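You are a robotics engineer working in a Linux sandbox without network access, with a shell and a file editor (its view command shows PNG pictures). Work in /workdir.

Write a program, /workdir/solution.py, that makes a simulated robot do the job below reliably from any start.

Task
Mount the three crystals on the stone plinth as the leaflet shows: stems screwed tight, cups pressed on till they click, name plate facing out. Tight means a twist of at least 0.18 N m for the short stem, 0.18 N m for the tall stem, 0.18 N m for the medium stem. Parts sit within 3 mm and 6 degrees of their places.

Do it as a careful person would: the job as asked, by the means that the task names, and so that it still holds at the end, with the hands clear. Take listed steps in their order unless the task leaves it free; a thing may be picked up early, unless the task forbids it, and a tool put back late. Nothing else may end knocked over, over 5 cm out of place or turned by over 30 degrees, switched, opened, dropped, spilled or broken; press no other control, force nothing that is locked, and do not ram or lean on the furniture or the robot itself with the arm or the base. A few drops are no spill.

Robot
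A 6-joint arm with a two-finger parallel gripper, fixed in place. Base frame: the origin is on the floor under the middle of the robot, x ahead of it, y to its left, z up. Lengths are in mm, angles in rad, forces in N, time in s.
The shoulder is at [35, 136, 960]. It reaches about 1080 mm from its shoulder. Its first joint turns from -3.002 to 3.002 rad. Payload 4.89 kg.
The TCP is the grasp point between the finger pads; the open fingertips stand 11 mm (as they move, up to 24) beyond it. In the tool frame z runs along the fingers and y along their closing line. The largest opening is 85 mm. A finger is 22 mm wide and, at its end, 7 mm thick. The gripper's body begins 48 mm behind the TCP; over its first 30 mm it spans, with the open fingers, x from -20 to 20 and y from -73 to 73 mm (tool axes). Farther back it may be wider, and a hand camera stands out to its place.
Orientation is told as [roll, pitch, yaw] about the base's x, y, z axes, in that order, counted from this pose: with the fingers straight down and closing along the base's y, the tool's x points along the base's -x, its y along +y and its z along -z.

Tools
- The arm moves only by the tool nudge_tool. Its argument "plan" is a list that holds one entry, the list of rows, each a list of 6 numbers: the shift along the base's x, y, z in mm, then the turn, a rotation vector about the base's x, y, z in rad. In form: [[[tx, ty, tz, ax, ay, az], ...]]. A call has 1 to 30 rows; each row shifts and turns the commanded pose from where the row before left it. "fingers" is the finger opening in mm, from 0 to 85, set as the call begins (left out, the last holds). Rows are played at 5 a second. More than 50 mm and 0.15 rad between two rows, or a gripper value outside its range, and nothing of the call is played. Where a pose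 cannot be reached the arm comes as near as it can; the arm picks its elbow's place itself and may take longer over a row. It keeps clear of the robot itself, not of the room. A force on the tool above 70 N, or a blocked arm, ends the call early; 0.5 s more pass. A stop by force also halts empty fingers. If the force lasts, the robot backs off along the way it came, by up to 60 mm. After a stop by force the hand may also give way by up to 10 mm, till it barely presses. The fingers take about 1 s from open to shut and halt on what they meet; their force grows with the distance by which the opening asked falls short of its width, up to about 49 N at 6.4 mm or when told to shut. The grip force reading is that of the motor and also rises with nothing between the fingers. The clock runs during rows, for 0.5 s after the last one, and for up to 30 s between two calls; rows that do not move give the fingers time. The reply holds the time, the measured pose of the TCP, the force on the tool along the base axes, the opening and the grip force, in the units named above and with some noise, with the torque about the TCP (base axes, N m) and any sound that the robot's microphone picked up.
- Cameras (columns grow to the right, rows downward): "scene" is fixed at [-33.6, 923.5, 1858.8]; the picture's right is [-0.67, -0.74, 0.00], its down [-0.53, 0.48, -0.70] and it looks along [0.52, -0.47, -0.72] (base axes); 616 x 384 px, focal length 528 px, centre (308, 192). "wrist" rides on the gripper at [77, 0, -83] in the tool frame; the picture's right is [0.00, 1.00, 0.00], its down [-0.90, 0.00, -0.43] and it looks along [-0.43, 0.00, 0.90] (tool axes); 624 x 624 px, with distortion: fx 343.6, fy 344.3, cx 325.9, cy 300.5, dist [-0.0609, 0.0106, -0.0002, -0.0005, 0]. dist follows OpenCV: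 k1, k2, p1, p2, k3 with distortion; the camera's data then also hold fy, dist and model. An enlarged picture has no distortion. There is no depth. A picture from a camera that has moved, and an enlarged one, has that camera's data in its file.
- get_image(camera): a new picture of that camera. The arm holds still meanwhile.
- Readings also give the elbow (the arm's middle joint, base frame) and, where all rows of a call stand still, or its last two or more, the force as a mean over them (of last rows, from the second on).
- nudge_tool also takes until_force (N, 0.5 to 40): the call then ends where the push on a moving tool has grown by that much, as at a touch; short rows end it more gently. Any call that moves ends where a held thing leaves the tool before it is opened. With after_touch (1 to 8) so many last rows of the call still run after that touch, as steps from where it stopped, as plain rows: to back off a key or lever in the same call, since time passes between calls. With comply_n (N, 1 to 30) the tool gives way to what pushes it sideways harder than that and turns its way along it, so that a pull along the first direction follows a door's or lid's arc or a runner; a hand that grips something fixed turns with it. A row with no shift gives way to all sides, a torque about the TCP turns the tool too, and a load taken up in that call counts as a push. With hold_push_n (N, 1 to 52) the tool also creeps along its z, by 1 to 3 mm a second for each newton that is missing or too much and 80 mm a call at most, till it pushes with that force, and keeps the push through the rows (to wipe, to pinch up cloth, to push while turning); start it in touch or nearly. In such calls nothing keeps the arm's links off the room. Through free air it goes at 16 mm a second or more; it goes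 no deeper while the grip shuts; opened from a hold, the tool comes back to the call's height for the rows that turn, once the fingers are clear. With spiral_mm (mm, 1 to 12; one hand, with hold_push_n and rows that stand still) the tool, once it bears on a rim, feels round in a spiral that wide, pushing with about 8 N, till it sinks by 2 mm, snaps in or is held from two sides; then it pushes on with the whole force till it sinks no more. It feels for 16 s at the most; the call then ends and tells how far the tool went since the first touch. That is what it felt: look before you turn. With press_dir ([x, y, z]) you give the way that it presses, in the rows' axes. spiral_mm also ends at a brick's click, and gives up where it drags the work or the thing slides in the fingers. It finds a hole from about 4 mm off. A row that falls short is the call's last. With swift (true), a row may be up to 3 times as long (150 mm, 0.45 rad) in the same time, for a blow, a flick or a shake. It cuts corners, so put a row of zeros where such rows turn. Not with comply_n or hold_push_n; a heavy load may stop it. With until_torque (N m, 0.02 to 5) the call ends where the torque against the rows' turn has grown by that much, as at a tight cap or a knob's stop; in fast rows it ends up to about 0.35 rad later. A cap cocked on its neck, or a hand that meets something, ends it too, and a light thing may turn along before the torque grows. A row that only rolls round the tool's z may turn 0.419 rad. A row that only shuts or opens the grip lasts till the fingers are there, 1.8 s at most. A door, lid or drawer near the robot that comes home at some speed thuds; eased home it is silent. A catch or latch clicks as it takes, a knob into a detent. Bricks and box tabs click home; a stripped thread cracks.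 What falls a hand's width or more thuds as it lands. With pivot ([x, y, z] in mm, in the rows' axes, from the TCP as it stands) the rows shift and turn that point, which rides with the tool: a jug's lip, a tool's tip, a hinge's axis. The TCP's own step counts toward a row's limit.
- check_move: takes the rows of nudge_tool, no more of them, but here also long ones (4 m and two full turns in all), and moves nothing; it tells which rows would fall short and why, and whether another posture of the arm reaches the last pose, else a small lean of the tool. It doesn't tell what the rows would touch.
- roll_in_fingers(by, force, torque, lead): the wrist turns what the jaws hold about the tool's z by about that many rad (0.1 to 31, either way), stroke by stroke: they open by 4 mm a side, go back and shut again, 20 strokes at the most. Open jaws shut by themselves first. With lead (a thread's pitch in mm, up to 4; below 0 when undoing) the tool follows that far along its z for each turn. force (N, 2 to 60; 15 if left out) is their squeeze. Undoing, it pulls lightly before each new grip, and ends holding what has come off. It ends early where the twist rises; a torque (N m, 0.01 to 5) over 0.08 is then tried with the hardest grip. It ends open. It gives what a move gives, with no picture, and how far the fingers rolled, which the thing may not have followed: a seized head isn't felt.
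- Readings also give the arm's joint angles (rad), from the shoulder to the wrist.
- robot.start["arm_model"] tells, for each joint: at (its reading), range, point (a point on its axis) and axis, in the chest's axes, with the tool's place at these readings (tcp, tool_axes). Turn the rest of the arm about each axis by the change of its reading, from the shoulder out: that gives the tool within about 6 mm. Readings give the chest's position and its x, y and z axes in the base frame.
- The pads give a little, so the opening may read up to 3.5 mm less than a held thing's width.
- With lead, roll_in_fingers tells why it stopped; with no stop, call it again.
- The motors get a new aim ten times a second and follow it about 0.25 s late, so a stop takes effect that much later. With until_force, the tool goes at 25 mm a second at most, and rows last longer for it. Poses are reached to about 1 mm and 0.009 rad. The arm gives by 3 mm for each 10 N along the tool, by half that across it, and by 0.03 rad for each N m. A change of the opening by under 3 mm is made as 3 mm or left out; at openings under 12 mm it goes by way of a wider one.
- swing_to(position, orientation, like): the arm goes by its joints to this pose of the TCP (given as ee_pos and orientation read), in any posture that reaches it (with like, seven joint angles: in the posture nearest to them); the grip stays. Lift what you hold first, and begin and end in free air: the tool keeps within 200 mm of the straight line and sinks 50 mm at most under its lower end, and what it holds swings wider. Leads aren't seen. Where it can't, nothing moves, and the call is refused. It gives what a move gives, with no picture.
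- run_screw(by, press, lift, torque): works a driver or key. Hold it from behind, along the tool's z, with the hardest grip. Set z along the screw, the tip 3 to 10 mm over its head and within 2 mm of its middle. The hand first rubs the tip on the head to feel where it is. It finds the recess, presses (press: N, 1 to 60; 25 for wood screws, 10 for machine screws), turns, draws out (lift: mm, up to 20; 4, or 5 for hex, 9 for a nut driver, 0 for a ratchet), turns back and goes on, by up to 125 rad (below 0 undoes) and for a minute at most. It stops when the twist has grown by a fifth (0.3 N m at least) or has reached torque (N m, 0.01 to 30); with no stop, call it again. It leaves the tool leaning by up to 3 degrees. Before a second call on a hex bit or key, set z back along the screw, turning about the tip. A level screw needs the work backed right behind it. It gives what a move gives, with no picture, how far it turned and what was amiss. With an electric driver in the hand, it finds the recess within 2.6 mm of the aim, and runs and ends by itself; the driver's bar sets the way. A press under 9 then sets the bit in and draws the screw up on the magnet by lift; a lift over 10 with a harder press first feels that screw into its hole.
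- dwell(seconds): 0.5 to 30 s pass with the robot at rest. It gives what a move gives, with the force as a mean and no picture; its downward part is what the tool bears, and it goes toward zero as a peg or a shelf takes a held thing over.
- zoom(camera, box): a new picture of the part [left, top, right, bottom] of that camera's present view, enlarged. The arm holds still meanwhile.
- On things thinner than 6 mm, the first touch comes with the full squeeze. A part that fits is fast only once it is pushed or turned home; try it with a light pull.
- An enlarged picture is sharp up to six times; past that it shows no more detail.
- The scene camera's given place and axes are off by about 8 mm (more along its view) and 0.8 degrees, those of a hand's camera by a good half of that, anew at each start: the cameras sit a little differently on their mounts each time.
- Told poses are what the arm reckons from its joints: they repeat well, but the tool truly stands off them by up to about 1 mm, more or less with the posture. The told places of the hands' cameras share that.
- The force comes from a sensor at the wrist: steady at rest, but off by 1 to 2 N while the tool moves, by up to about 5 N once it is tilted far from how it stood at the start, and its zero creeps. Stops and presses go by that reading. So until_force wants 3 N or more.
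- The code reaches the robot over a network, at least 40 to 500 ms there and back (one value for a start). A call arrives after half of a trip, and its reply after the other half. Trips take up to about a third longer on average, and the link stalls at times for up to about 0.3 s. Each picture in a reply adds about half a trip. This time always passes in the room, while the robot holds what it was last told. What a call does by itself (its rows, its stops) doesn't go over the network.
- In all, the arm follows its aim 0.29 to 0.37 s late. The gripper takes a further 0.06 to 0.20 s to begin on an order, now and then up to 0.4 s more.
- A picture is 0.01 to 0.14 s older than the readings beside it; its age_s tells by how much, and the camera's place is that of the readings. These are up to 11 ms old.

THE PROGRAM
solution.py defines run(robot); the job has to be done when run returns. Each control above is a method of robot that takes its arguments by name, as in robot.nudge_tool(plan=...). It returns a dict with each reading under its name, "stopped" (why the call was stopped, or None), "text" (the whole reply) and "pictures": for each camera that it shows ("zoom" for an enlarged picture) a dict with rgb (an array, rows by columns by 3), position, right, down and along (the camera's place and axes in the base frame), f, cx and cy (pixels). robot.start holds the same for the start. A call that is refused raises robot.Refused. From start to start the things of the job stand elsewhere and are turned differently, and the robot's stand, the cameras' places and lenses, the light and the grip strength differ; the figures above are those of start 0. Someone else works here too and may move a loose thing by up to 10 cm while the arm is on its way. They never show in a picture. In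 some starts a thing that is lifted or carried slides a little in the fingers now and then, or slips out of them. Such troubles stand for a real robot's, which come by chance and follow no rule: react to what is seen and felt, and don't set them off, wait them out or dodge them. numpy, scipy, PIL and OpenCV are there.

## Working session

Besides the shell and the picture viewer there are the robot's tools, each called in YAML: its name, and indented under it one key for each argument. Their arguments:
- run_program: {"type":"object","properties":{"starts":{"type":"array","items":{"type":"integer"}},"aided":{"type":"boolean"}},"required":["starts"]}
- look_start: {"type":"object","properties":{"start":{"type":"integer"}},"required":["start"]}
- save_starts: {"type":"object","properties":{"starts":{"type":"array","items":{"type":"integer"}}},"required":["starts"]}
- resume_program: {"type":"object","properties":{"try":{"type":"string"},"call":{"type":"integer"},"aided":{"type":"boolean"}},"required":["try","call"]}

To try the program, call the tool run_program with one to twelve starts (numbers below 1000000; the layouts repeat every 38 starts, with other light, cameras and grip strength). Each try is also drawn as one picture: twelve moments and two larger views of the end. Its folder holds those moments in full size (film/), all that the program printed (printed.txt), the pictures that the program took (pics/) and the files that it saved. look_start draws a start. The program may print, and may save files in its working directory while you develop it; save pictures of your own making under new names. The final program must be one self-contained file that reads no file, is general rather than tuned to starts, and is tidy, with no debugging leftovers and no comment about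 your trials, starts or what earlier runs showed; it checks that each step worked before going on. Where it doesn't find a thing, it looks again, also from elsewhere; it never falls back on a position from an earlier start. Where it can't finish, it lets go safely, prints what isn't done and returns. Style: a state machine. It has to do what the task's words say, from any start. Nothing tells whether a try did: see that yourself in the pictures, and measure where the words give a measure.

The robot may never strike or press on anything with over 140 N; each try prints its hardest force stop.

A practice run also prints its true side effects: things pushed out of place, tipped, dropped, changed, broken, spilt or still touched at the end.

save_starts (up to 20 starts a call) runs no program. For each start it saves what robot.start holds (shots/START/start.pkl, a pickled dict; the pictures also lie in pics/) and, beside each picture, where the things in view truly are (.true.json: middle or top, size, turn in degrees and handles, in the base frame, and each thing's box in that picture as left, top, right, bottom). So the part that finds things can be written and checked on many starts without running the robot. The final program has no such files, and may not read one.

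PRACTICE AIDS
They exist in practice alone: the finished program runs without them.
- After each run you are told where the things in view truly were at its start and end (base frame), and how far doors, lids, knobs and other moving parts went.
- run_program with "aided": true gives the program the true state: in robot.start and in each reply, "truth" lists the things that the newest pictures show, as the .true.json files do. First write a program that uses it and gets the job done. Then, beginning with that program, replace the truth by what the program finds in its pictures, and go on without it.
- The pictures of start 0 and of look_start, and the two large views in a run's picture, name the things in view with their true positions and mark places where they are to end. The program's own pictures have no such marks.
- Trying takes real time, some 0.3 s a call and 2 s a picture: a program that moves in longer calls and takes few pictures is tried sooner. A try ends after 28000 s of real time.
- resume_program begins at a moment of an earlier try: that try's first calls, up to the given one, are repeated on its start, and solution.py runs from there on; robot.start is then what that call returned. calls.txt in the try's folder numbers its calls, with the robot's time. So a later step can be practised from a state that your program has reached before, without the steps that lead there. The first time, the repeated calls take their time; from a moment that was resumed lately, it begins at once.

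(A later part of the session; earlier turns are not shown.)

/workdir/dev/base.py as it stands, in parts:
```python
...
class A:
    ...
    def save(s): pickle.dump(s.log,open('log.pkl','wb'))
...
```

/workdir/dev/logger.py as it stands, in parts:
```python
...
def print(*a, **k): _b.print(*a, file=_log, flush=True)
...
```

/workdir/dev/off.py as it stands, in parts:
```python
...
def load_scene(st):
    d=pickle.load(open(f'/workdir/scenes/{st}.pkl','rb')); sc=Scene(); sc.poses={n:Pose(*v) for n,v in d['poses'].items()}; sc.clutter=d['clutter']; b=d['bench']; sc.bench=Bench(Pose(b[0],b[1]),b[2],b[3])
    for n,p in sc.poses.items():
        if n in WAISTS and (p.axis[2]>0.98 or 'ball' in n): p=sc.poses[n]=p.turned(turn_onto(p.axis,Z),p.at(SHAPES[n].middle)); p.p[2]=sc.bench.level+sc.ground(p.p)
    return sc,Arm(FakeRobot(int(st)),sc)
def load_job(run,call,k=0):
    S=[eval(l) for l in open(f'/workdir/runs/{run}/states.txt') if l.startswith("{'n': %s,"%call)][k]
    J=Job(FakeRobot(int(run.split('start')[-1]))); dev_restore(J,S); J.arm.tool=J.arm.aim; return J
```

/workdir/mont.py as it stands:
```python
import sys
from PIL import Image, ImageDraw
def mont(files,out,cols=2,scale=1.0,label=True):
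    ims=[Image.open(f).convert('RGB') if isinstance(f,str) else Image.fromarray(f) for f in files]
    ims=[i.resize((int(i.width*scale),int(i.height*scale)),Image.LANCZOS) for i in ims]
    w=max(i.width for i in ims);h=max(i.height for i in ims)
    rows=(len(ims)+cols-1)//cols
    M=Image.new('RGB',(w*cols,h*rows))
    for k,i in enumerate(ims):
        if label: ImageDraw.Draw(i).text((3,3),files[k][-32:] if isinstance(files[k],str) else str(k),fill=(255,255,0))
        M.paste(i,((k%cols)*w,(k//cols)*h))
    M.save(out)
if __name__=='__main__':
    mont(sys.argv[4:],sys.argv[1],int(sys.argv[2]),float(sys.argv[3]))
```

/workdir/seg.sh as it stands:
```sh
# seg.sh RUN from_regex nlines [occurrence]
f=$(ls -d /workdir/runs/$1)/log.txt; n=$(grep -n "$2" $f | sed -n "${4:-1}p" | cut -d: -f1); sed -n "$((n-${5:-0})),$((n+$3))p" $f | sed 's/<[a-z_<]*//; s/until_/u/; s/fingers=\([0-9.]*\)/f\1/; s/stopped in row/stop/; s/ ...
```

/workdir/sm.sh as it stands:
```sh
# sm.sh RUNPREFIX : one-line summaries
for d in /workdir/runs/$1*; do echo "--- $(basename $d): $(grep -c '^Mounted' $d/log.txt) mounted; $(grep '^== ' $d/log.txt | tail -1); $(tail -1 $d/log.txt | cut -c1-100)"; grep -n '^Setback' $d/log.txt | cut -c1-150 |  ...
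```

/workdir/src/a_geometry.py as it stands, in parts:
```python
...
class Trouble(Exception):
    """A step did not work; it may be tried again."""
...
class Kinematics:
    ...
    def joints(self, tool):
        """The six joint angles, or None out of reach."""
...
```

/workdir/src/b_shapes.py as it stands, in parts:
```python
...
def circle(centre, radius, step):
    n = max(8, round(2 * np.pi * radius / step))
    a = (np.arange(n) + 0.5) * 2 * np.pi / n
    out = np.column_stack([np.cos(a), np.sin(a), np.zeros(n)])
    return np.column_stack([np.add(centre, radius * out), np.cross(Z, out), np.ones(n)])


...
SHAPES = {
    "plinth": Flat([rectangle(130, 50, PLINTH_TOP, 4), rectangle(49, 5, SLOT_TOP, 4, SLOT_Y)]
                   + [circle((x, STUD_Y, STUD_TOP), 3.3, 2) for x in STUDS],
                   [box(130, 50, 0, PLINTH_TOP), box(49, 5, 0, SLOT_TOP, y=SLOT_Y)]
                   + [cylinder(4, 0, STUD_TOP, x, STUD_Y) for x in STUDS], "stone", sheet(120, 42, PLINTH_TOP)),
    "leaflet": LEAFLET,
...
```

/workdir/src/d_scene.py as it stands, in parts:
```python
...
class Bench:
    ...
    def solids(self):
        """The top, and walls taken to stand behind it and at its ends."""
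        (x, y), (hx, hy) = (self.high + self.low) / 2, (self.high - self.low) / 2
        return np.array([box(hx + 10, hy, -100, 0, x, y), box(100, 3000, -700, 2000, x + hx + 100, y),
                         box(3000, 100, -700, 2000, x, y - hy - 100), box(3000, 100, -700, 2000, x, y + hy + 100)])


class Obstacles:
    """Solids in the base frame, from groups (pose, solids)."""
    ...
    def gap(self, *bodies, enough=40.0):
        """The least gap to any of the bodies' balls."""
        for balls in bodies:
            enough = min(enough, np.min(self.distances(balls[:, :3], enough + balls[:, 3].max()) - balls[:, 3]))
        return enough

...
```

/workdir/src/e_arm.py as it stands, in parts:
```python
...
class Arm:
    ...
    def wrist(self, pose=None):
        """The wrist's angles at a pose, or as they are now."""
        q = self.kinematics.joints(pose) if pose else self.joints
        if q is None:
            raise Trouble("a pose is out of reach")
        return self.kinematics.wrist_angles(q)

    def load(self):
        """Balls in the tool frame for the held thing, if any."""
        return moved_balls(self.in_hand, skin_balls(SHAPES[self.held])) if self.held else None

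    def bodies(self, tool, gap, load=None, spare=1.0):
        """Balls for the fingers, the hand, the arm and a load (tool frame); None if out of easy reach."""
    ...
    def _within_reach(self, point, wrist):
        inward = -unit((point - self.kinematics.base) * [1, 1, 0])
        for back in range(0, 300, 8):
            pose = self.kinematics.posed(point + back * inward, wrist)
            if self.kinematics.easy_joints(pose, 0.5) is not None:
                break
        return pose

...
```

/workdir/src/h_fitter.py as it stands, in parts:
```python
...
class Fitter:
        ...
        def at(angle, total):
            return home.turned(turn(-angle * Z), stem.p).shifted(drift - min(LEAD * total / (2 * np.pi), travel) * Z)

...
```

run_program:
  starts: [20,8,13,14,0,12,19,21]
  aided: true

```text
start 20: the program ran to its end; ended at 1768 s after 1037 calls; force stops 0; side effects: none; picture: runs/021_start20/film.png
truly, at the start (base frame, mm): stone plinth middle [760.0, 197.0, 764.0], turned -70.0 degrees; step plate middle [573.0, 271.0, 761.0], turned -98.0 degrees; name plate middle [765.0, -25.0, 765.0], turned -90.0 degrees; rose quartz ball middle [579.0, -161.0, 764.0], turned -93.0 degrees; amethyst point middle [511.0, 38.0, 778.0], turned 180.0 degrees; selenite tower middle [865.0, -130.0, 774.0], turned -20.0 degrees; short stem middle [549.0, 525.0, 753.0], turned 168.0 degrees; claw cup middle [581.0, 645.0, 757.0], turned -136.0 degrees; tall stem middle [781.0, 606.0, 753.0], turned -39.0 degrees; deep cup middle [715.0, 433.0, 766.0], turned -74.0 degrees; medium stem middle [702.0, 370.0, 753.0], turned -113.0 degrees; wide cup middle [803.0, 474.0, 753.0], turned 39.0 degrees; plate rest middle [573.0, 271.0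, 749.0], turned -98.0 degrees; crystal board middle [690.0, -25.0, 749.0], turned -90.0 degrees; peg board middle [690.0, 485.0, 749.0], turned -90.0 degrees
truly, at the end (base frame, mm): stone plinth middle [760.0, 197.0, 764.0], turned -70.0 degrees; step plate middle [773.0, 201.0, 776.0], turned -70.0 degrees; name plate middle [738.0, 189.0, 781.0], turned -70.0 degrees; rose quartz ball middle [746.0, 277.0, 864.0], turned -89.0 degrees; amethyst point middle [773.0, 201.0, 931.0], turned -130.0 degrees; selenite tower middle [800.0, 126.0, 897.0], turned -10.0 degrees; short stem middle [746.0, 277.0, 806.0], turned 112.0 degrees; claw cup middle [746.0, 277.0, 841.0], turned -160.0 degrees; tall stem middle [773.0, 201.0, 833.0], turned 156.0 degrees; deep cup middle [773.0, 201.0, 895.0], turned -85.0 degrees; medium stem middle [800.0, 126.0, 818.0], turned 164.0 degrees; wide cup middle [800.0, 126.0, 860.0], turned 49.0 degrees; plate rest middle [573.0, 271.0, 749.0], turned -98.0 degrees; crystal board middle [686.0, -25.0, 749.0], turned -90.0 degrees; peg board middle [690.0, 485.0, 749.0], turned -90.0 degrees

start 8: the program ran to its end; ended at 1500 s after 706 calls; force stops 0; side effects: none; picture: runs/021_start8/film.png
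truly, at the start (base frame, mm): stone plinth middle [772.0, 79.0, 764.0], turned -95.0 degrees; step plate middle [630.0, 45.0, 761.0], turned -97.0 degrees; name plate middle [785.0, -207.0, 765.0], turned -92.0 degrees; rose quartz ball middle [619.0, -209.0, 774.0], turned -167.0 degrees; amethyst point middle [722.0, -324.0, 751.0], turned -41.0 degrees; selenite tower middle [893.0, -206.0, 774.0], turned 86.0 degrees; short stem middle [553.0, 204.0, 753.0], turned -142.0 degrees; claw cup middle [603.0, 346.0, 757.0], turned 106.0 degrees; tall stem middle [589.0, 240.0, 754.0], turned 37.0 degrees; deep cup middle [755.0, 464.0, 756.0], turned -177.0 degrees; medium stem middle [691.0, 483.0, 753.0], turned -159.0 degrees; wide cup middle [888.0, 37.0, 750.0], turned -155.0 degrees; plate rest middle [630.0, 45.0, 749.0], turned -97.0 degrees; crystal board middle [710.0, -204.0, 749.0], turned -92.0 degrees; peg board middle [740.0, 335.0, 749.0], turned -90.0 degrees
truly, at the end (base frame, mm): stone plinth middle [772.0, 79.0, 764.0], turned -95.0 degrees; step plate middle [786.0, 77.0, 776.0], turned -95.0 degrees; name plate middle [785.0, -207.0, 765.0], turned -92.0 degrees; rose quartz ball middle [793.0, 157.0, 864.0], turned -127.0 degrees; amethyst point middle [786.0, 77.0, 931.0], turned 100.0 degrees; selenite tower middle [894.0, -206.0, 774.0], turned 86.0 degrees; short stem middle [793.0, 157.0, 806.0], turned -174.0 degrees; claw cup middle [793.0, 157.0, 841.0], turned 86.0 degrees; tall stem middle [786.0, 77.0, 833.0], turned -152.0 degrees; deep cup middle [786.0, 77.0, 895.0], turned 157.0 degrees; medium stem middle [779.0, -2.0, 818.0], turned 146.0 degrees; wide cup middle [779.0, -2.0, 860.0], turned -172.0 degrees; plate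 rest middle [630.0, 45.0, 749.0], turned -97.0 degrees; crystal board middle [710.0, -204.0, 749.0], turned -92.0 degrees; peg board middle [740.0, 335.0, 749.0], turned -90.0 degrees

start 13: the program ran to its end; ended at 1393 s after 757 calls; force stops 0; side effects: none; picture: runs/021_start13/film.png
truly, at the start (base frame, mm): stone plinth middle [418.0, -723.0, 764.0], turned 70.0 degrees; step plate middle [286.0, -630.0, 761.0], turned -132.0 degrees; name plate middle [204.0, -932.0, 765.0], turned -135.0 degrees; rose quartz ball middle [245.0, -527.0, 764.0], turned 164.0 degrees; amethyst point middle [327.0, -888.0, 778.0], turned 154.0 degrees; selenite tower middle [97.0, -725.0, 774.0], turned -106.0 degrees; short stem middle [640.0, -605.0, 753.0], turned -104.0 degrees; claw cup middle [543.0, -580.0, 767.0], turned -120.0 degrees; tall stem middle [615.0, -563.0, 759.0], turned -67.0 degrees; deep cup middle [436.0, -391.0, 756.0], turned -20.0 degrees; medium stem middle [362.0, -485.0, 753.0], turned 107.0 degrees; wide cup middle [704.0, -498.0, 750.0], turned 67.0 degrees; peg board middle [551.0, -514.0, 749.0], turned -130.0 degrees; plate rest middle [286.0, -630.0, 749.0], turned -132.0 degrees; blue lead middle [669.0, -258.0, 743.0]
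truly, at the end (base frame, mm): stone plinth middle [418.0, -723.0, 764.0], turned 70.0 degrees; step plate middle [405.0, -719.0, 776.0], turned -110.0 degrees; name plate middle [204.0, -932.0, 765.0], turned -134.0 degrees; rose quartz ball middle [377.0, -794.0, 864.0], turned 174.0 degrees; amethyst point middle [404.0, -718.0, 931.0], turned 161.0 degrees; selenite tower middle [432.0, -643.0, 897.0], turned -80.0 degrees; short stem middle [377.0, -794.0, 806.0], turned -40.0 degrees; claw cup middle [377.0, -794.0, 841.0], turned -140.0 degrees; tall stem middle [405.0, -718.0, 833.0], turned -93.0 degrees; deep cup middle [405.0, -718.0, 895.0], turned -74.0 degrees; medium stem middle [432.0, -643.0, 818.0], turned 120.0 degrees; wide cup middle [432.0, -643.0, 860.0], turned 4.0 degrees; peg board middle [551.0, -514.0, 749.0], turned -130.0 degrees; plate rest middle [286.0, -630.0, 749.0], turned -132.0 degrees; blue lead middle [669.0, -258.0, 743.0]

start 14: the program ran to its end; ended at 1847 s after 986 calls; force stops 0; side effects: none; picture: runs/021_start14/film.png
truly, at the start (base frame, mm): stone plinth middle [920.0, 262.0, 764.0], turned -84.0 degrees; step plate middle [654.0, 182.0, 761.0], turned -76.0 degrees; name plate middle [956.0, 6.0, 765.0], turned -93.0 degrees; rose quartz ball middle [868.0, -113.0, 764.0], turned 41.0 degrees; amethyst point middle [791.0, -158.0, 778.0], turned -6.0 degrees; selenite tower middle [729.0, -74.0, 774.0], turned 114.0 degrees; short stem middle [622.0, 477.0, 753.0], turned 104.0 degrees; claw cup middle [766.0, 326.0, 757.0], turned -60.0 degrees; tall stem middle [608.0, 372.0, 750.0], turned 111.0 degrees; deep cup middle [691.0, 440.0, 766.0], turned 71.0 degrees;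 medium stem middle [645.0, 541.0, 753.0], turned -18.0 degrees; wide cup middle [731.0, 639.0, 750.0], turned -42.0 degrees; plate rest middle [654.0, 182.0, 749.0], turned -76.0 degrees
truly, at the end (base frame, mm): stone plinth middle [919.0, 262.0, 764.0], turned -84.0 degrees; step plate middle [933.0, 263.0, 776.0], turned -84.0 degrees; name plate middle [956.0, 6.0, 765.0], turned -92.0 degrees; rose quartz ball middle [925.0, 343.0, 864.0], turned 76.0 degrees; amethyst point middle [933.0, 264.0, 931.0], turned 36.0 degrees; selenite tower middle [942.0, 184.0, 897.0], turned 136.0 degrees; short stem middle [925.0, 343.0, 806.0], turned 83.0 degrees; claw cup middle [925.0, 343.0, 841.0], turned -85.0 degrees; tall stem middle [933.0, 264.0, 833.0], turned 104.0 degrees; deep cup middle [933.0, 264.0, 895.0], turned 65.0 degrees; medium stem middle [942.0, 184.0, 818.0], turned 122.0 degrees; wide cup middle [942.0, 184.0, 860.0], turned -94.0 degrees; plate rest middle [654.0, 182.0, 749.0], turned -76.0 degrees

start 0: the program ran to its end; ended at 1472 s after 723 calls; force stops 0; side effects: none; picture: runs/021_start0/film.png
truly, at the start (base frame, mm): stone plinth middle [781.0, 266.0, 764.0], turned -83.0 degrees; step plate middle [639.0, 263.0, 761.0], turned -68.0 degrees; name plate middle [812.0, 29.0, 765.0], turned -89.0 degrees; rose quartz ball middle [650.0, -35.0, 774.0], turned 91.0 degrees; amethyst point middle [842.0, -109.0, 778.0], turned 43.0 degrees; selenite tower middle [881.0, -93.0, 759.0], turned 24.0 degrees; short stem middle [577.0, 424.0, 753.0], turned -108.0 degrees; claw cup middle [599.0, 521.0, 757.0], turned 3.0 degrees; tall stem middle [827.0, 667.0, 753.0], turned 146.0 degrees; deep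 cup middle [744.0, 437.0, 756.0], turned 179.0 degrees; medium stem middle [698.0, 657.0, 753.0], turned -166.0 degrees; wide cup middle [833.0, 535.0, 760.0], turned -66.0 degrees; plate rest middle [639.0, 263.0, 749.0], turned -68.0 degrees; crystal board middle [737.0, 28.0, 749.0], turned -89.0 degrees
truly, at the end (base frame, mm): stone plinth middle [781.0, 267.0, 764.0], turned -83.0 degrees; step plate middle [795.0, 269.0, 776.0], turned -83.0 degrees; name plate middle [812.0, 29.0, 765.0], turned -89.0 degrees; rose quartz ball middle [785.0, 348.0, 864.0], turned 129.0 degrees; amethyst point middle [795.0, 268.0, 931.0], turned 22.0 degrees; selenite tower middle [879.0, -95.0, 758.0], turned 23.0 degrees; short stem middle [785.0, 348.0, 806.0], turned 101.0 degrees; claw cup middle [785.0, 348.0, 841.0], turned -8.0 degrees; tall stem middle [794.0, 268.0, 833.0], turned 115.0 degrees; deep cup middle [794.0, 268.0, 895.0], turned -109.0 degrees; medium stem middle [804.0, 189.0, 818.0], turned -41.0 degrees; wide cup middle [804.0, 189.0, 860.0], turned -85.0 degrees; plate rest middle [639.0, 263.0, 749.0], turned -68.0 degrees; crystal board middle [737.0, 28.0, 749.0], turned -89.0 degrees

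start 12: the program ran to its end; ended at 1863 s after 891 calls; force stops 0; side effects: cs tower is still touched; picture: runs/021_start12/film.png
truly, at the start (base frame, mm): stone plinth middle [669.0, 168.0, 764.0], turned -94.0 degrees; step plate middle [556.0, 166.0, 761.0], turned -87.0 degrees; name plate middle [715.0, -75.0, 765.0], turned -90.0 degrees; rose quartz ball middle [649.0, -197.0, 764.0], turned -66.0 degrees; amethyst point middle [488.0, 114.0, 778.0], turned 95.0 degrees; selenite tower middle [671.0, 16.0, 778.0], turned -82.0 degrees; short stem middle [802.0, 414.0, 753.0], turned 106.0 degrees; claw cup middle [787.0, 87.0, 757.0], turned 157.0 degrees; tall stem middle [558.0, 299.0, 754.0], turned 115.0 degrees; deep cup middle [507.0, 562.0, 756.0], turned -102.0 degrees; medium stem middle [480.0, 440.0, 753.0], turned 137.0 degrees; wide cup middle [691.0, 354.0, 750.0], turned 38.0 degrees
truly, at the end (base frame, mm): stone plinth middle [668.0, 168.0, 764.0], turned -94.0 degrees; step plate middle [682.0, 167.0, 776.0], turned -94.0 degrees; name plate middle [715.0, -75.0, 765.0], turned -90.0 degrees; rose quartz ball middle [688.0, 247.0, 864.0], turned -25.0 degrees; amethyst point middle [683.0, 167.0, 931.0], turned 86.0 degrees; selenite tower middle [257.0, 399.0, 1030.0], turned -56.0 degrees; short stem middle [688.0, 247.0, 806.0], turned 129.0 degrees; claw cup middle [688.0, 247.0, 841.0], turned -153.0 degrees; tall stem middle [682.0, 167.0, 833.0], turned 43.0 degrees; deep cup middle [682.0, 167.0, 895.0], turned -168.0 degrees; medium stem middle [677.0, 87.0, 818.0], turned -33.0 degrees; wide cup middle [677.0, 87.0, 860.0], turned 78.0 degrees

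start 19: the program ran to its end; ended at 933 s after 582 calls; force stops 0; side effects: none; picture: runs/021_start19/film.png
truly, at the start (base frame, mm): stone plinth middle [725.0, 153.0, 764.0], turned -114.0 degrees; step plate middle [556.0, 220.0, 761.0], turned -91.0 degrees; name plate middle [715.0, -75.0, 765.0], turned -90.0 degrees; rose quartz ball middle [511.0, 46.0, 764.0], turned 18.0 degrees; amethyst point middle [775.0, -148.0, 778.0], turned 99.0 degrees; selenite tower middle [479.0, -62.0, 774.0], turned -71.0 degrees; short stem middle [529.0, 449.0, 756.0], turned 175.0 degrees; claw cup middle [831.0, 362.0, 757.0], turned -87.0 degrees; tall stem middle [689.0, 491.0, 759.0], turned 5.0 degrees; deep cup middle [491.0, 354.0, 756.0], turned 8.0 degrees; medium stem middle [553.0, 540.0, 753.0], turned 70.0 degrees; wide cup middle [480.0, 284.0, 750.0], turned 157.0 degrees; plate rest middle [556.0, 220.0, 749.0], turned -91.0 degrees; crystal board middle [640.0, -75.0, 749.0], turned -90.0 degrees
truly, at the end (base frame, mm): stone plinth middle [725.0, 153.0, 764.0], turned -114.0 degrees; step plate middle [651.0, 231.0, 742.0], turned -116.0 degrees; name plate middle [715.0, -75.0, 765.0], turned -90.0 degrees; rose quartz ball middle [511.0, 46.0, 764.0], turned 18.0 degrees; amethyst point middle [775.0, -148.0, 778.0], turned 99.0 degrees; selenite tower middle [479.0, -62.0, 774.0], turned -71.0 degrees; short stem middle [529.0, 449.0, 756.0], turned 175.0 degrees; claw cup middle [831.0, 362.0, 757.0], turned -87.0 degrees; tall stem middle [689.0, 491.0, 759.0], turned 5.0 degrees; deep cup middle [491.0, 354.0, 756.0], turned 8.0 degrees; medium stem middle [553.0, 540.0, 753.0], turned 70.0 degrees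; wide cup middle [480.0, 284.0, 750.0], turned 157.0 degrees; plate rest middle [553.0, 221.0, 749.0], turned -94.0 degrees; crystal board middle [640.0, -75.0, 749.0], turned -90.0 degrees

start 21: the program ran to its end; ended at 635 s after 299 calls; force stops 0; side effects: none; picture: runs/021_start21/film.png
truly, at the start (base frame, mm): stone plinth middle [712.0, -362.0, 764.0], turned -130.0 degrees; step plate middle [627.0, -230.0, 761.0], turned -143.0 degrees; name plate middle [617.0, -596.0, 765.0], turned -109.0 degrees; rose quartz ball middle [424.0, -448.0, 764.0], turned -29.0 degrees; amethyst point middle [796.0, -459.0, 778.0], turned -140.0 degrees; selenite tower middle [752.0, -544.0, 774.0], turned 120.0 degrees; short stem middle [913.0, -284.0, 753.0], turned 19.0 degrees; claw cup middle [1044.0, -290.0, 757.0], turned 164.0 degrees; tall stem middle [880.0, -386.0, 753.0], turned 51.0 degrees; deep cup middle [1065.0, -78.0, 756.0], turned 174.0 degrees; medium stem middle [930.0, -157.0, 760.0], turned -23.0 degrees; wide cup middle [843.0, -49.0, 760.0], turned 106.0 degrees; plate rest middle [627.0, -230.0, 749.0], turned -143.0 degrees
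truly, at the end (base frame, mm): stone plinth middle [711.0, -363.0, 764.0], turned -130.0 degrees; step plate middle [722.0, -371.0, 776.0], turned -130.0 degrees; rose quartz ball middle [424.0, -448.0, 764.0], turned -29.0 degrees; amethyst point middle [796.0, -459.0, 778.0], turned -140.0 degrees; selenite tower middle [752.0, -544.0, 774.0], turned 120.0 degrees; short stem middle [774.0, -311.0, 806.0], turned -139.0 degrees; claw cup middle [1044.0, -290.0, 757.0], turned 164.0 degrees; tall stem middle [566.0, -369.0, 795.0], turned -89.0 degrees; deep cup middle [1065.0, -78.0, 756.0], turned 174.0 degrees; medium stem middle [930.0, -157.0, 760.0], turned -23.0 degrees; wide cup middle [843.0, -49.0, 760.0], turned 106.0 degrees; crystal board middle [546.0, -572.0, 749.0], turned -109.0 degrees; plate rest middle [627.0, -230.0, 749.0], turned -143.0 degrees
```

```bash
cd /workdir; ./sm.sh 021 5; grep -h -B1 "PUSH.*heard" runs/021*/log.txt | grep -v "^#\|^--" | cut -c5- | paste -sd';' | sed 's/heard: //g'; grep -c "left the tool" runs/021*/log.txt | paste -sd' '
```

```text
--- 021_start0: 9 mounted; == withdraw selenite tower (call 721, cpu 154, real 1609); Not done: selenite tower, name plate.
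956:Setback: there is no clear way.
971:Setback: there is no clear way.
1045:Setback: there is no clear way.
1048:Setback: there is no clear way.
1051:Setback: there is no clear way.
--- 021_start12: 9 mounted; == withdraw selenite tower (call 890, cpu 215, real 1944); Not done: selenite tower, name plate.
135:Setback: the short stem left the fingers.
402:Setback: the tall stem left the fingers.
868:Setback: the deep cup left the fingers.
1111:Setback: there is no clear way.
1226:Setback: the selenite tower is no longer where it was.
--- 021_start13: 10 mounted; == withdraw name plate (call 756, cpu 210, real 1614); Not done: name plate.
168:Setback: the short stem left the fingers.
1020:Setback: there is no way to take the name plate.
1089:Setback: there is no way to take the name plate.
1170:Setback: a pose is out of reach.
1173:Setback: a pose is out of reach.
--- 021_start14: 10 mounted; == withdraw name plate (call 985, cpu 136, real 1854); Not done: name plate.
711:Setback: a pose is out of reach.
1071:Setback: the selenite tower is no longer where it was.
1089:Setback: the selenite tower is no longer where it was.
1153:Setback: there is no way to take the name plate.
1214:Setback: there is no way to take the name plate.
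--- 021_start19: 0 mounted; == withdraw step plate (call 581, cpu 215, real 1066); Not done: step plate, short stem, tall stem, medium stem, claw cup, deep cup, wide cup, rose quartz 
104:Setback: the step plate left the fingers.
177:Setback: there is no way to take the step plate.
248:Setback: there is no way to take the step plate.
319:Setback: there is no way to take the step plate.
390:Setback: there is no way to take the step plate.
--- 021_start20: 10 mounted; == withdraw name plate (call 1036, cpu 139, real 1809); Not done: name plate.
795:Setback: there is no clear way.
1018:Setback: the name plate had to be put back.
1030:Setback: the name plate is not where it was.
1084:Setback: the name plate is nowhere to be seen.
1145:Setback: the name plate is not where it was.
--- 021_start21: 2 mounted; == withdraw tall stem (call 299, cpu 129, real 854); Not done: tall stem, medium stem, claw cup, deep cup, wide cup, rose quartz ball, amethyst point, se
197:Setback: the short stem is no longer where it was.
207:Setback: the short stem is not where it was.
423:Setback: there is no clear way.
427:Setback: there is no clear way.
431:Setback: there is no clear way.
--- 021_start8: 9 mounted; == withdraw selenite tower (call 705, cpu 105, real 1593); Not done: selenite tower, name plate.
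988:Setback: the selenite tower has shifted in the fingers.
994:Setback: the selenite tower has shifted in the fingers.
1000:Setback: the selenite tower has shifted in the fingers.
1006:Setback: the selenite tower has shifted in the fingers.
1012:Setback: the selenite tower has shifted in the fingers.
 1.6 33.8 snap; 1.3 27.6 snap; 4.2 31.4 snap; 2.8 18.7 snap; 1.3 32.8 snap; 3.5 32.3 snap; 1.7 31.1 snap; 1.3 22.7 snap; 8.4 18.5 snap; 1.5 31.9 snap; 1.4 24.4 snap; 1.2 21.2 snap; 1.3 18.2 snap; 1.4 21.2 snap; 1.1 24.1 snap; 1.8 19.2 snap; 1.4 19.2 snap; 1.4 32.5 snap
runs/021_start0/log.txt:0 runs/021_start12/log.txt:4 runs/021_start13/log.txt:1 runs/021_start14/log.txt:0 runs/021_start19/log.txt:1 runs/021_start20/log.txt:0 runs/021_start21/log.txt:0 runs/021_start8/log.txt:0
```

```bash
cd /workdir && ./seg.sh 021_start21 "no longer where" 12 1 12 | grep -v " pic"; echo; ./seg.sh 021_start21 "no clear way" 4 1 12 | grep -v " pic"; echo ----20;  ./seg.sh 021_start20 "no clear way" 10 1 22 | grep -v " pic\|push_home"; ./seg.sh 021_start20 "put back" 12 1 42 | grep -v " pic\|travel"
```

```text
#125 travel 13 | [888.0,-229.1,912.0] [0.155,-0.492,-1.960] F[-0.7,-0.4,1.4] M[0.17,-0.09,-0.02] g85.0/0 
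INSPECT short stem 0.8 [-0.1 -1.   1.4] err[-0.2,-0.2,-0.2] tilt 0/0
== decide short stem (call 126, cpu 109, real 521)
MISFIT short stem 131.9 -38.6 0.0
MISFIT short stem 131.9 -38.6 0.0
== grasp short stem (call 126, cpu 109, real 521)
MOVE short stem True w 25 slant 0 open 41 merit 21.7 [ 773. -311.  778.] 1.0
#127 travel 29 f41.0| [898.0,-266.0,828.7] [-0.002,-0.003,1.010] F[-0.2,0.4,0.0] M[-0.05,-0.05,-0.05] g40.9/0 
LAST LOOK short stem 0.3 0.0 err[-76.2,50.8,-0.2] tilt 0/0
Setback: the short stem is no longer where it was.
== recover short stem (call 128, cpu 109, real 525)
== locate short stem (call 128, cpu 109, real 525)
#129 travel 9 f85.0| [887.5,-306.5,912.6] [0.242,-0.444,0.316] F[1.0,1.3,-1.7] M[-0.08,0.02,-0.03] g84.7/0 
#131 travel 12 | [935.9,-171.1,878.5] [-0.332,0.380,0.705] F[-1.4,-0.9,1.9] M[0.25,-0.20,0.04] g84.7/0 
#133 travel 9 | [844.4,-175.2,875.6] [-0.801,-0.244,0.686] F[1.5,0.2,1.2] M[0.01,0.25,-0.16] g84.7/0 
INSPECT short stem 0.0 [ 0.5  0.  -2. ] err[-75.7,50.8,-2.2] tilt 0/0
Setback: the short stem is not where it was.
== recover short stem (call 134, cpu 110, real 531)
== search short stem (call 134, cpu 110, real 531)

#281 lift 5 uforce=16.0| [869.4,-388.2,796.4] [0.368,-0.527,-2.431] F[-0.6,-0.3,-0.5] M[0.19,-0.08,-0.04] g13.6/38 
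== carry tall stem (call 281, cpu 127, real 830)
#282 travel 30 | [561.2,-387.8,807.4] [0.005,1.047,-1.831] F[0.8,1.7,-3.6] M[-0.01,-0.06,0.03] g13.6/38 
HOLD tall stem 0.71 [0.2 0.2 0.6] -0.006 held: err[0.5,1.0,-1.2] tilt 0/0 seen: err[0.4,1.3,-0.6] tilt 0/0
== set_down tall stem (call 283, cpu 128, real 836)
#284 hover 4 | [560.8,-388.3,795.8] [0.003,1.047,-1.831] F[1.2,1.8,-3.1] M[-0.06,0.01,0.04] g13.6/38 
#285 lower 14 uforce=4.0| [561.3,-388.1,784.7] [0.005,1.047,-1.831] F[1.5,3.3,-0.7] M[-0.06,-0.01,0.05] g13.6/39 stop 11: touch
LOWERED tall stem 3.1
#286 fingers 1 f26.6| [561.2,-388.1,784.7] [0.005,1.047,-1.831] F[1.4,2.8,-1.2] M[0.00,0.00,0.06] g26.9/0 
#287 let_go 6 | [550.4,-426.1,806.8] [0.005,1.047,-1.831] F[1.3,2.4,-1.8] M[0.07,-0.01,0.04] g26.9/0 
== locate tall stem (call 287, cpu 128, real 841)
Setback: there is no clear way.
== recover tall stem (call 287, cpu 128, real 841)
#288 back_off 6 uforce=20.0| [550.5,-426.0,832.3] [0.005,1.047,-1.831] F[0.7,2.0,-1.0] M[0.00,-0.04,-0.03] g26.9/0 
== locate tall stem (call 288, cpu 128, real 842)
Setback: there is no clear way.
----20
#527 travel 12 | [828.3,201.1,987.5] [-0.502,-0.017,0.155] F[-0.5,1.0,2.2] M[0.02,-0.03,-0.01] g84.8/0 
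#529 travel 13 | [852.2,34.7,968.9] [0.480,0.316,-0.359] F[1.4,-2.1,-1.4] M[0.32,0.21,0.08] g84.8/0 
INSPECT wide cup 0.82 [-0.  -0.2 -0. ] err[0.0,-0.4,-0.6] tilt 0/0
== decide wide cup (call 530, cpu 90, real 1267)
MISFIT wide cup 0.2 -0.0 0.0
MISFIT wide cup 0.2 -0.0 0.0
Mounted: wide cup.
== locate wide cup (call 530, cpu 90, real 1267)
#531 travel 11 | [654.7,-157.2,896.4] [-0.264,0.175,-0.464] F[0.2,-0.6,1.4] M[0.12,-0.03,-0.06] g84.8/0 
#533 travel 8 | [594.5,-97.0,901.8] [-0.476,-0.346,-0.293] F[-0.7,1.2,2.5] M[0.03,-0.03,-0.02] g84.8/0 
#535 travel 13 | [521.7,-207.6,898.5] [0.521,-0.254,-1.017] F[-1.6,1.2,0.9] M[-0.22,-0.07,-0.09] g84.8/0 
INSPECT rose quartz ball 0.94 [-0.  -0.4 -1.5] err[-0.4,-0.7,0.2] tilt 0/0
== decide rose quartz ball (call 536, cpu 91, real 1274)
MISFIT rose quartz ball 469.1 -99.8 0.0
MISFIT rose quartz ball 469.1 -99.8 0.0
== grasp rose quartz ball (call 536, cpu 92, real 1275)
MOVE rose quartz ball True w 48 slant 0 open 64 merit 16.7 [746. 276. 840.] 1.0
Setback: there is no clear way.
== recover rose quartz ball (call 536, cpu 92, real 1275)
== locate rose quartz ball (call 536, cpu 92, real 1275)
#537 travel 9 | [570.9,-176.0,914.4] [0.111,-0.319,-0.174] F[-0.3,0.2,0.3] M[-0.10,-0.01,-0.01] g84.8/0 
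#539 travel 12 | [543.5,-66.5,876.6] [-0.773,-0.419,0.318] F[-1.8,3.4,3.3] M[-0.08,0.07,-0.13] g84.8/0 
#541 travel 11 | [660.2,-86.7,866.9] [-0.311,0.480,0.331] F[0.1,-0.2,1.7] M[0.16,-0.07,-0.07] g84.8/0 
INSPECT rose quartz ball 0.92 [ 0.3 -0.1 -0.2] err[-0.1,-0.8,-0.0] tilt 0/0
== decide rose quartz ball (call 542, cpu 92, real 1281)
LOWERED name plate -0.2
== release name plate (call 635, cpu 101, real 1405)
#636 fingers 1 f12.6| [735.2,157.7,813.2] [0.004,0.161,-1.227] F[1.0,-1.1,0.4] M[0.13,0.15,0.01] g12.9/0 
#637 let_go 6 | [737.4,150.6,857.1] [0.004,0.161,-1.227] F[0.6,-1.2,-0.4] M[0.16,0.11,-0.01] g12.9/0 
== locate name plate (call 637, cpu 101, real 1407)
#639 fingers 1 f85.0| [687.6,106.5,917.2] [0.626,-0.262,-0.595] F[-0.5,-0.2,-0.3] M[-0.04,-0.05,0.01] g85.1/0 
INSPECT name plate 0.83 [3.4 0.6 0.7] err[1.6,0.5,0.5] tilt 7/0 yaw-0.3
== decide name plate (call 644, cpu 101, real 1416)
MISFIT name plate 3.5 0.7 0.127
INSPECT plinth 0.74 [-0.2 -0.4 -0.1] err[-0.3,-0.9,0.4] tilt 0/0 yaw-0.4
MISFIT name plate 3.8 0.8 0.127
== grasp name plate (call 650, cpu 104, real 1424)
MOVE name plate True w 3 slant 7 open 19 merit 5.4 [726. 184. 774.] 1.0
LAST LOOK name plate 0.3 0.52 err[1.6,0.5,0.5] tilt 7/0 yaw-0.3
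#653 settle 2 | [730.2,151.0,858.2] [0.126,0.115,-1.208] F[0.2,-0.6,-0.1] M[0.05,0.05,0.01] g19.1/0 
#654 take 10 uforce=9.0| [733.5,157.9,814.5] [0.126,0.115,-1.208] F[0.4,-0.9,0.7] M[0.07,0.10,0.02] g19.1/0 
#655 fingers 1 f0.0| [731.7,157.1,814.0] [0.113,0.117,-1.213] F[-2.4,-2.1,1.1] M[0.17,0.47,-0.03] g3.3/41 
#656 fingers 1 f0.0| [731.7,157.1,814.0] [0.113,0.117,-1.213] F[-5.6,-3.2,1.8] M[0.13,0.48,-0.03] g3.3/41 
HOLD name plate 0.56 [-9.2 -0.1 15.2] -0.307 held: err[0.2,-0.4,0.2] tilt 7/5 yaw-0.4 seen: err[2.8,-2.5,-16.7] tilt 20/5 yaw-2.4
#658 lift 5 uforce=16.0| [733.8,157.9,838.0] [0.124,0.112,-1.210] F[0.3,-1.0,-0.6] M[0.08,0.07,0.02] g2.6/41 
== carry name plate (call 658, cpu 104, real 1439)
== put_back name plate (call 658, cpu 104, real 1439)
#660 lower 24 uforce=4.0| [736.5,152.0,850.1] [0.181,0.377,-1.129] F[0.3,-1.3,-0.6] M[0.21,0.08,0.11] g2.6/41 stop 4: touch
LOWERED name plate 27.1
#661 fingers 1 f8.6| [736.5,152.0,850.3] [0.183,0.375,-1.127] F[0.6,-1.4,-0.9] M[0.20,0.10,0.09] g7.9/0 
#662 let_go 5 | [735.4,134.2,891.6] [0.182,0.377,-1.129] F[1.4,-1.1,-1.5] M[0.19,0.22,0.08] g7.9/0 
Setback: the name plate had to be put back.
== recover name plate (call 662, cpu 104, real 1451)
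#663 back_off 6 uforce=20.0| [735.9,134.0,916.6] [0.182,0.377,-1.129] F[0.9,-1.7,-1.1] M[0.25,0.15,0.05] g7.9/0 
== locate name plate (call 663, cpu 104, real 1452)
#665 fingers 1 f85.0| [711.3,79.7,926.3] [-0.159,0.491,-1.941] F[1.1,-1.7,-0.9] M[0.18,0.20,0.12] g84.8/0 
INSPECT name plate 0.3 [ 5.6  0.9 -3.4] err[-8.1,-4.5,30.0] tilt 32/67 yaw-0.4
Setback: the name plate is not where it was.
```

```bash
cd /workdir && export OMP_NUM_THREADS=1 OPENBLAS_NUM_THREADS=1; for r in 0 12 14 13; do grep -B12 "no clear way\|out of reach" runs/021_start$r/log.txt | grep "^== \|Setback" | grep -B1 "no clear\|out of reach" | grep "^==" | head -3 | sed "s/^/$r /"; done; cat >> dev/off.py <<'EOF'
def why(J,pose,gap,load=None,spare=0.2,ignore=()):
    arm,sc=J.arm,J.scene; b=arm.bodies(pose,gap,load,spare)
    if b is None: return 'unreachable %s'%arm.kinematics.joints(pose)
    G={n:[(p,SHAPES[n].solids)] for n,p in sc.poses.items() if n!=arm.held and n not in ignore}; G['bench']=[(sc.bench.frame,sc.bench.solids())]
    if len(sc.clutter): G['clutter']=[(sc.bench.frame,sc.clutter)]
    return sorted((round(float(Obstacles(g).gap(x)),1),n,k) for n,g in G.items() for k,x in zip(('fingers','hand','arm','load'),b))[:2]
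EOF
sed -i 's/J.arm.tool=J.arm.aim; return J/J.arm.tool=J.arm.aim; J.arm.joints=J.arm.kinematics.joints(J.arm.aim); return J/' dev/off.py
cat > /tmp/t.py <<'EOF'
exec(open('/workdir/dev/off.py').read())
def dbg(run,call,gap,state):
    J=load_job(run,call,state[1]); J.arm.gap=gap; arm=J.arm
    def travel(goal,opening=None):
        print(run,'from',arm.aim.p,arm.wrist(),'to',goal.p,arm.wrist(goal)); w=arm.wrist()
        for g in {gap,opening or gap}:
            print(' gap',g,'up',[(h,why(J,arm._within_reach(arm.aim.p+h*Z,w),g,arm.load())[0]) for h in (0,20,40,80,160)])
            print(' down',[(h,why(J,arm._within_reach(goal.p+h*Z,arm.wrist(goal)),g,arm.load())[0]) for h in (0,20,40,80,160)])
        raise Trouble('x')
    arm.travel=travel
    try: getattr(J,state[0])()
    except Trouble as e: print(e)
dbg('021_start21',287,27,('locate',0)); dbg('021_start20',536,85,('grasp',1))
EOF
timeout 300 python /tmp/t.py
```

```text
0 == grasp amethyst point (call 634, cpu 112, real 1441)
0 == grasp amethyst point (call 640, cpu 114, real 1450)
0 == carry selenite tower (call 680, cpu 120, real 1508)
12 == locate wide cup (call 735, cpu 197, real 1740)
14 == locate name plate (call 871, cpu 126, real 1732)
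14 == locate name plate (call 872, cpu 126, real 1733)
14 == locate name plate (call 873, cpu 127, real 1734)
13 == put_back name plate (call 753, cpu 210, real 1607)
13 == put_back name plate (call 753, cpu 210, real 1607)
13 == put_back name plate (call 753, cpu 210, real 1607)
021_start21 from [ 551.1 -425.7  807.2] [ 0.93  0.59 -0.39] to [ 587.57 -448.6   919.27] [0.27 0.25 0.21]
 gap 27 up [(0, (8.4, 'bench', 'arm')), (20, (8.4, 'bench', 'arm')), (40, (8.4, 'bench', 'arm')), (80, (8.4, 'bench', 'arm')), (160, (8.4, 'bench', 'arm'))]
 down [(0, (40.0, 'amethyst point', 'arm')), (20, (40.0, 'amethyst point', 'arm')), (40, (40.0, 'amethyst point', 'arm')), (80, (40.0, 'amethyst point', 'arm')), (160, (40.0, 'amethyst point', 'arm'))]
 gap 85 up [(0, (8.4, 'bench', 'arm')), (20, (8.4, 'bench', 'arm')), (40, (8.4, 'bench', 'arm')), (80, (8.4, 'bench', 'arm')), (160, (8.4, 'bench', 'arm'))]
 down [(0, (40.0, 'amethyst point', 'arm')), (20, (40.0, 'amethyst point', 'arm')), (40, (40.0, 'amethyst point', 'arm')), (80, (40.0, 'amethyst point', 'arm')), (160, (40.0, 'amethyst point', 'arm'))]
x
MOVE rose quartz ball True w 48.0 slant 0 open 64.0 merit 0 [746. 276. 840.] 1.0
021_start20 from [ 521.9 -207.4  898.4] [-0.3   0.5  -0.09] to [ 578.59 -161.73  817.61] [ 0.    0.   -0.76]
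 gap 64.0 up [(0, (33.2, 'bench', 'arm')), (20, (33.2, 'bench', 'arm')), (40, (33.2, 'bench', 'arm')), (80, (33.2, 'bench', 'arm')), (160, (33.2, 'bench', 'arm'))]
 down [(0, (17.8, 'rose quartz ball', 'fingers')), (20, (33.1, 'bench', 'arm')), (40, (33.1, 'bench', 'arm')), (80, (33.1, 'bench', 'arm')), (160, (33.1, 'bench', 'arm'))]
 gap 85 up [(0, (33.2, 'bench', 'arm')), (20, (33.2, 'bench', 'arm')), (40, (33.2, 'bench', 'arm')), (80, (33.2, 'bench', 'arm')), (160, (33.2, 'bench', 'arm'))]
 down [(0, (30.4, 'rose quartz ball', 'fingers')), (20, (33.1, 'bench', 'arm')), (40, (33.1, 'bench', 'arm')), (80, (33.1, 'bench', 'arm')), (160, (33.1, 'bench', 'arm'))]
x
```

```bash
cd /workdir && export OMP_NUM_THREADS=1 OPENBLAS_NUM_THREADS=1; sed -i '$d' /tmp/t.py; cp /tmp/t.py dev/o7.py; cat >> /tmp/t.py <<'EOF'
dbg('021_start0',634,85,('grasp',1)); dbg('021_start0',680,38,('carry',0)); dbg('021_start12',735,85,('locate',-1))
EOF
timeout 300 python /tmp/t.py | cut -c1-250; ./seg.sh 021_start0 "== carry selenite" 3 1 14 | grep -v " pic"; ./seg.sh 021_start12 "no clear way" 3 1 7 | grep -v " pic";  ./seg.sh 021_start14 "out of reach" 3 1 8 | grep -v " pic"
```

```text
MOVE amethyst point True w 22.5 slant 7 open 38.5 merit 0 [794. 269. 893.] 1.0
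021_start0 from [830.9 -68.5 925.2] [-0.3 -0.   1. ] to [ 848.7  -107.36  835.97] [ 0.11 -0.06  0.51]
 gap 85 up [(0, (40.0, 'amethyst point', 'arm')), (20, (40.0, 'amethyst point', 'arm')), (40, (40.0, 'amethyst point', 'arm')), (80, (40.0, 'amethyst point', 'arm')), (160, (40.0, 'amethyst point', 'arm'))]
 down [(0, (4.3, 'bench', 'arm')), (20, (4.3, 'bench', 'arm')), (40, (4.3, 'bench', 'arm')), (80, (4.3, 'bench', 'arm')), (160, (4.3, 'bench', 'arm'))]
 gap 38.5 up [(0, (40.0, 'amethyst point', 'arm')), (20, (40.0, 'amethyst point', 'arm')), (40, (40.0, 'amethyst point', 'arm')), (80, (40.0, 'amethyst point', 'arm')), (160, (40.0, 'amethyst point', 'arm'))]
 down [(0, (4.3, 'bench', 'arm')), (20, (4.3, 'bench', 'arm')), (40, (4.3, 'bench', 'arm')), (80, (4.3, 'bench', 'arm')), (160, (4.3, 'bench', 'arm'))]
x
021_start0 from [877.42 -82.08 792.17] [ 0.02 -0.02  2.22] to [ 700.89 -111.03  790.76] [ 0.   -0.    0.22]
 gap 38 up [(0, (21.2, 'bench', 'arm')), (20, (21.2, 'bench', 'arm')), (40, (21.2, 'bench', 'arm')), (80, (21.2, 'bench', 'arm')), (160, (21.2, 'bench', 'arm'))]
 down [(0, (7.2, 'bench', 'arm')), (20, (7.2, 'bench', 'arm')), (40, (7.2, 'bench', 'arm')), (80, (7.2, 'bench', 'arm')), (160, (7.2, 'bench', 'arm'))]
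x
021_start12 from [605.9  15.5 971.9] [-0.55  0.5  -0.77] to [ 584.42 -132.98  885.06] [-0.8  -0.5  -0.77]
 gap 85 up [(0, (40.0, 'amethyst point', 'arm')), (20, (40.0, 'amethyst point', 'arm')), (40, (40.0, 'amethyst point', 'arm')), (80, (40.0, 'amethyst point', 'arm')), (160, (40.0, 'amethyst point', 'arm'))]
 down [(0, (40.0, 'amethyst point', 'arm')), (20, (40.0, 'amethyst point', 'arm')), (40, (40.0, 'amethyst point', 'arm')), (80, (40.0, 'amethyst point', 'arm')), (160, (40.0, 'amethyst point', 'arm'))]
x
== decide selenite tower (call 673, cpu 117, real 1494)
MISFIT selenite tower 258.1 -104.2 1.573
MISFIT selenite tower 258.1 -104.2 1.573
== grasp selenite tower (call 673, cpu 120, real 1497)
MOVE selenite tower False w 38 slant 90 open 54 merit 20.4 [ 723. -115.  759.] 0.0
#674 travel 28 f54.0| [878.3,-81.2,813.0] [0.029,0.002,1.958] F[0.3,-1.0,0.6] M[0.12,0.03,-0.01] g54.2/0 
LAST LOOK selenite tower 0.2 0.46 err[0.3,0.7,-0.7] tilt 90/91
#676 take 9 uforce=9.0| [877.1,-81.5,768.4] [0.029,0.002,1.958] F[0.2,-1.1,0.1] M[0.16,0.04,-0.02] g54.2/0 
#677 fingers 1 f0.0| [877.1,-81.4,768.5] [0.029,0.002,1.958] F[0.3,-0.9,0.6] M[0.17,0.03,-0.02] g37.1/48 
#678 fingers 1 f0.0| [877.1,-81.4,768.5] [0.029,0.002,1.958] F[0.4,-0.9,0.8] M[0.11,0.01,-0.01] g37.1/49 
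HOLD selenite tower 0.16 [ 0.1 -0.1  0.1] 0.004 held: err[-0.8,0.7,-0.7] tilt 90/91 seen: err[-0.7,0.6,-0.7] tilt 90/91
#680 lift 5 uforce=16.0| [877.3,-81.7,792.4] [0.029,0.002,1.958] F[0.1,-0.9,-2.0] M[0.13,0.03,-0.06] g37.1/48 
== carry selenite tower (call 680, cpu 120, real 1508)
Setback: there is no clear way.
== recover selenite tower (call 680, cpu 120, real 1508)
== carry selenite tower (call 680, cpu 123, real 1511)
MISFIT wide cup 0.3 0.1 0.0
Mounted: wide cup.
== locate wide cup (call 735, cpu 197, real 1740)
#736 travel 13 | [584.6,-133.3,885.2] [0.391,-0.845,-1.436] F[-0.8,1.9,-1.6] M[-0.35,-0.19,-0.15] g85.0/0 
#738 travel 12 | [707.1,-215.6,902.9] [-0.318,-0.024,-1.162] F[-0.5,0.9,0.1] M[-0.12,-0.08,0.07] g85.0/0 
Setback: there is no clear way.
== recover rose quartz ball (call 739, cpu 197, real 1745)
== locate rose quartz ball (call 739, cpu 197, real 1745)
#740 travel 9 | [739.5,-154.2,878.7] [-0.534,0.197,-0.395] F[0.3,1.6,-0.4] M[-0.20,0.06,0.09] g85.0/0 
PUSH 3.5 19.3 
#492 push_home 3 | [929.4,345.0,850.0] [-0.009,-0.113,0.634] F[3.4,-0.9,20.4] M[0.16,-0.22,0.04] g46.1/44 
PUSH 4.3 19.7 
#493 push_home 3 | [929.5,344.8,848.4] [-0.009,-0.115,0.634] F[4.5,0.2,21.1] M[0.15,-0.22,0.04] g46.1/43 
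PUSH 5.9 20.4 
#494 push_home 1 | [928.6,344.1,850.9] [-0.003,-0.102,0.634] F[1.7,-1.9,4.4] M[0.03,-0.12,0.02] g46.1/44 
#495 fingers 1 f62.1| [928.6,344.3,851.0] [-0.005,-0.103,0.633] F[-0.1,-0.4,0.6] M[0.09,-0.01,0.02] g62.3/0 
#496 let_go 5 | [923.9,341.7,893.2] [-0.005,-0.103,0.633] F[0.5,-0.6,0.2] M[0.09,0.06,0.02] g62.3/0 
Setback: a pose is out of reach.
== recover claw cup (call 496, cpu 98, real 1242)
== locate claw cup (call 496, cpu 98, real 1242)
#497 travel 10 f85.0| [890.7,395.8,970.3] [-0.422,-0.459,0.237] F[0.9,-3.0,0.2] M[0.38,0.11,0.20] g85.3/0 
```

```bash
cd /workdir && python mont.py /tmp/a.png 3 0.7 $(for s in 0 12 20 21 14 8 36 3 27; do ls shots/$s/pics/*scene.png; done)
```

```text
(no output)
```

View /tmp/a.png

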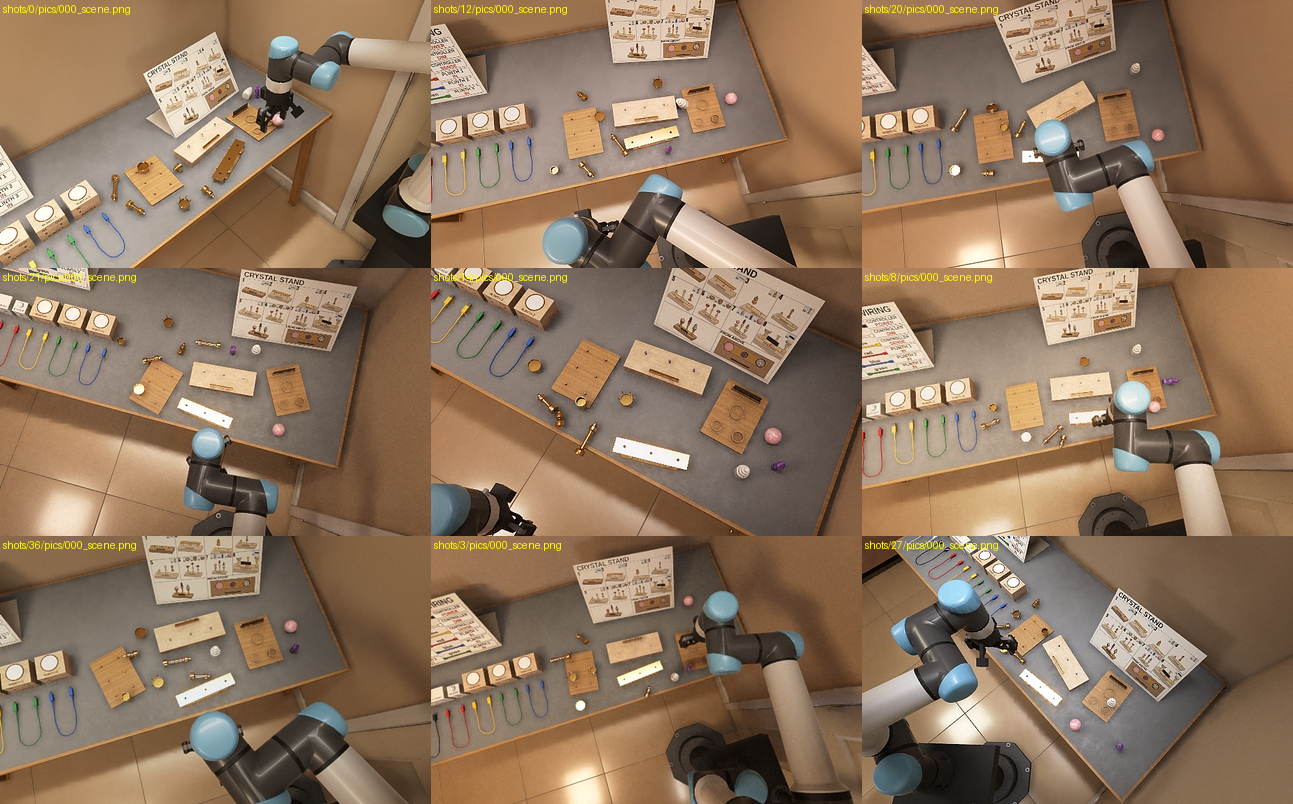

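```bash
cd /workdir && export OMP_NUM_THREADS=1 OPENBLAS_NUM_THREADS=1; cat > /tmp/t.py <<'EOF'
exec(open('/workdir/dev/off.py').read())
ims=[]
for st in (21,8,36,0):
    sc,arm=load_scene(st); p=arm.robot.start['pictures']['scene']; b=sc.bench
    def proj(P):
        q=P-p['position']; return np.stack([q@p['right']/(q@p['along'])*p['f']+p['cx'],q@p['down']/(q@p['along'])*p['f']+p['cy']],-1)
    im=cv2.resize(np.uint8(p['rgb']),None,fx=1.5,fy=1.5)
    for dy,c in ((0,(255,0,0)),(-50,(0,255,0)),(-100,(0,255,255))):
        for x in np.arange(-400,100,25):
            u=proj(b.frame.at((b.low[0]+x,b.low[1]+dy,-b.level)))*1.5; cv2.circle(im,(int(u[0]),int(u[1])),1,c,-1)
    for x in np.arange(0,600,25):
        u=proj(b.frame.at((b.low[0]+x,b.low[1],0)))*1.5; cv2.circle(im,(int(u[0]),int(u[1])),1,(255,0,255),-1)
    u=proj(b.frame.at((b.low[0]-100,b.low[1],-b.level)))*1.5; ims.append(cv2.getRectSubPix(im,(300,300),tuple(u)))
Image.fromarray(np.hstack(ims)).save('/tmp/a.png')
EOF
timeout 100 python /tmp/t.py
```

```text
(no output)
```

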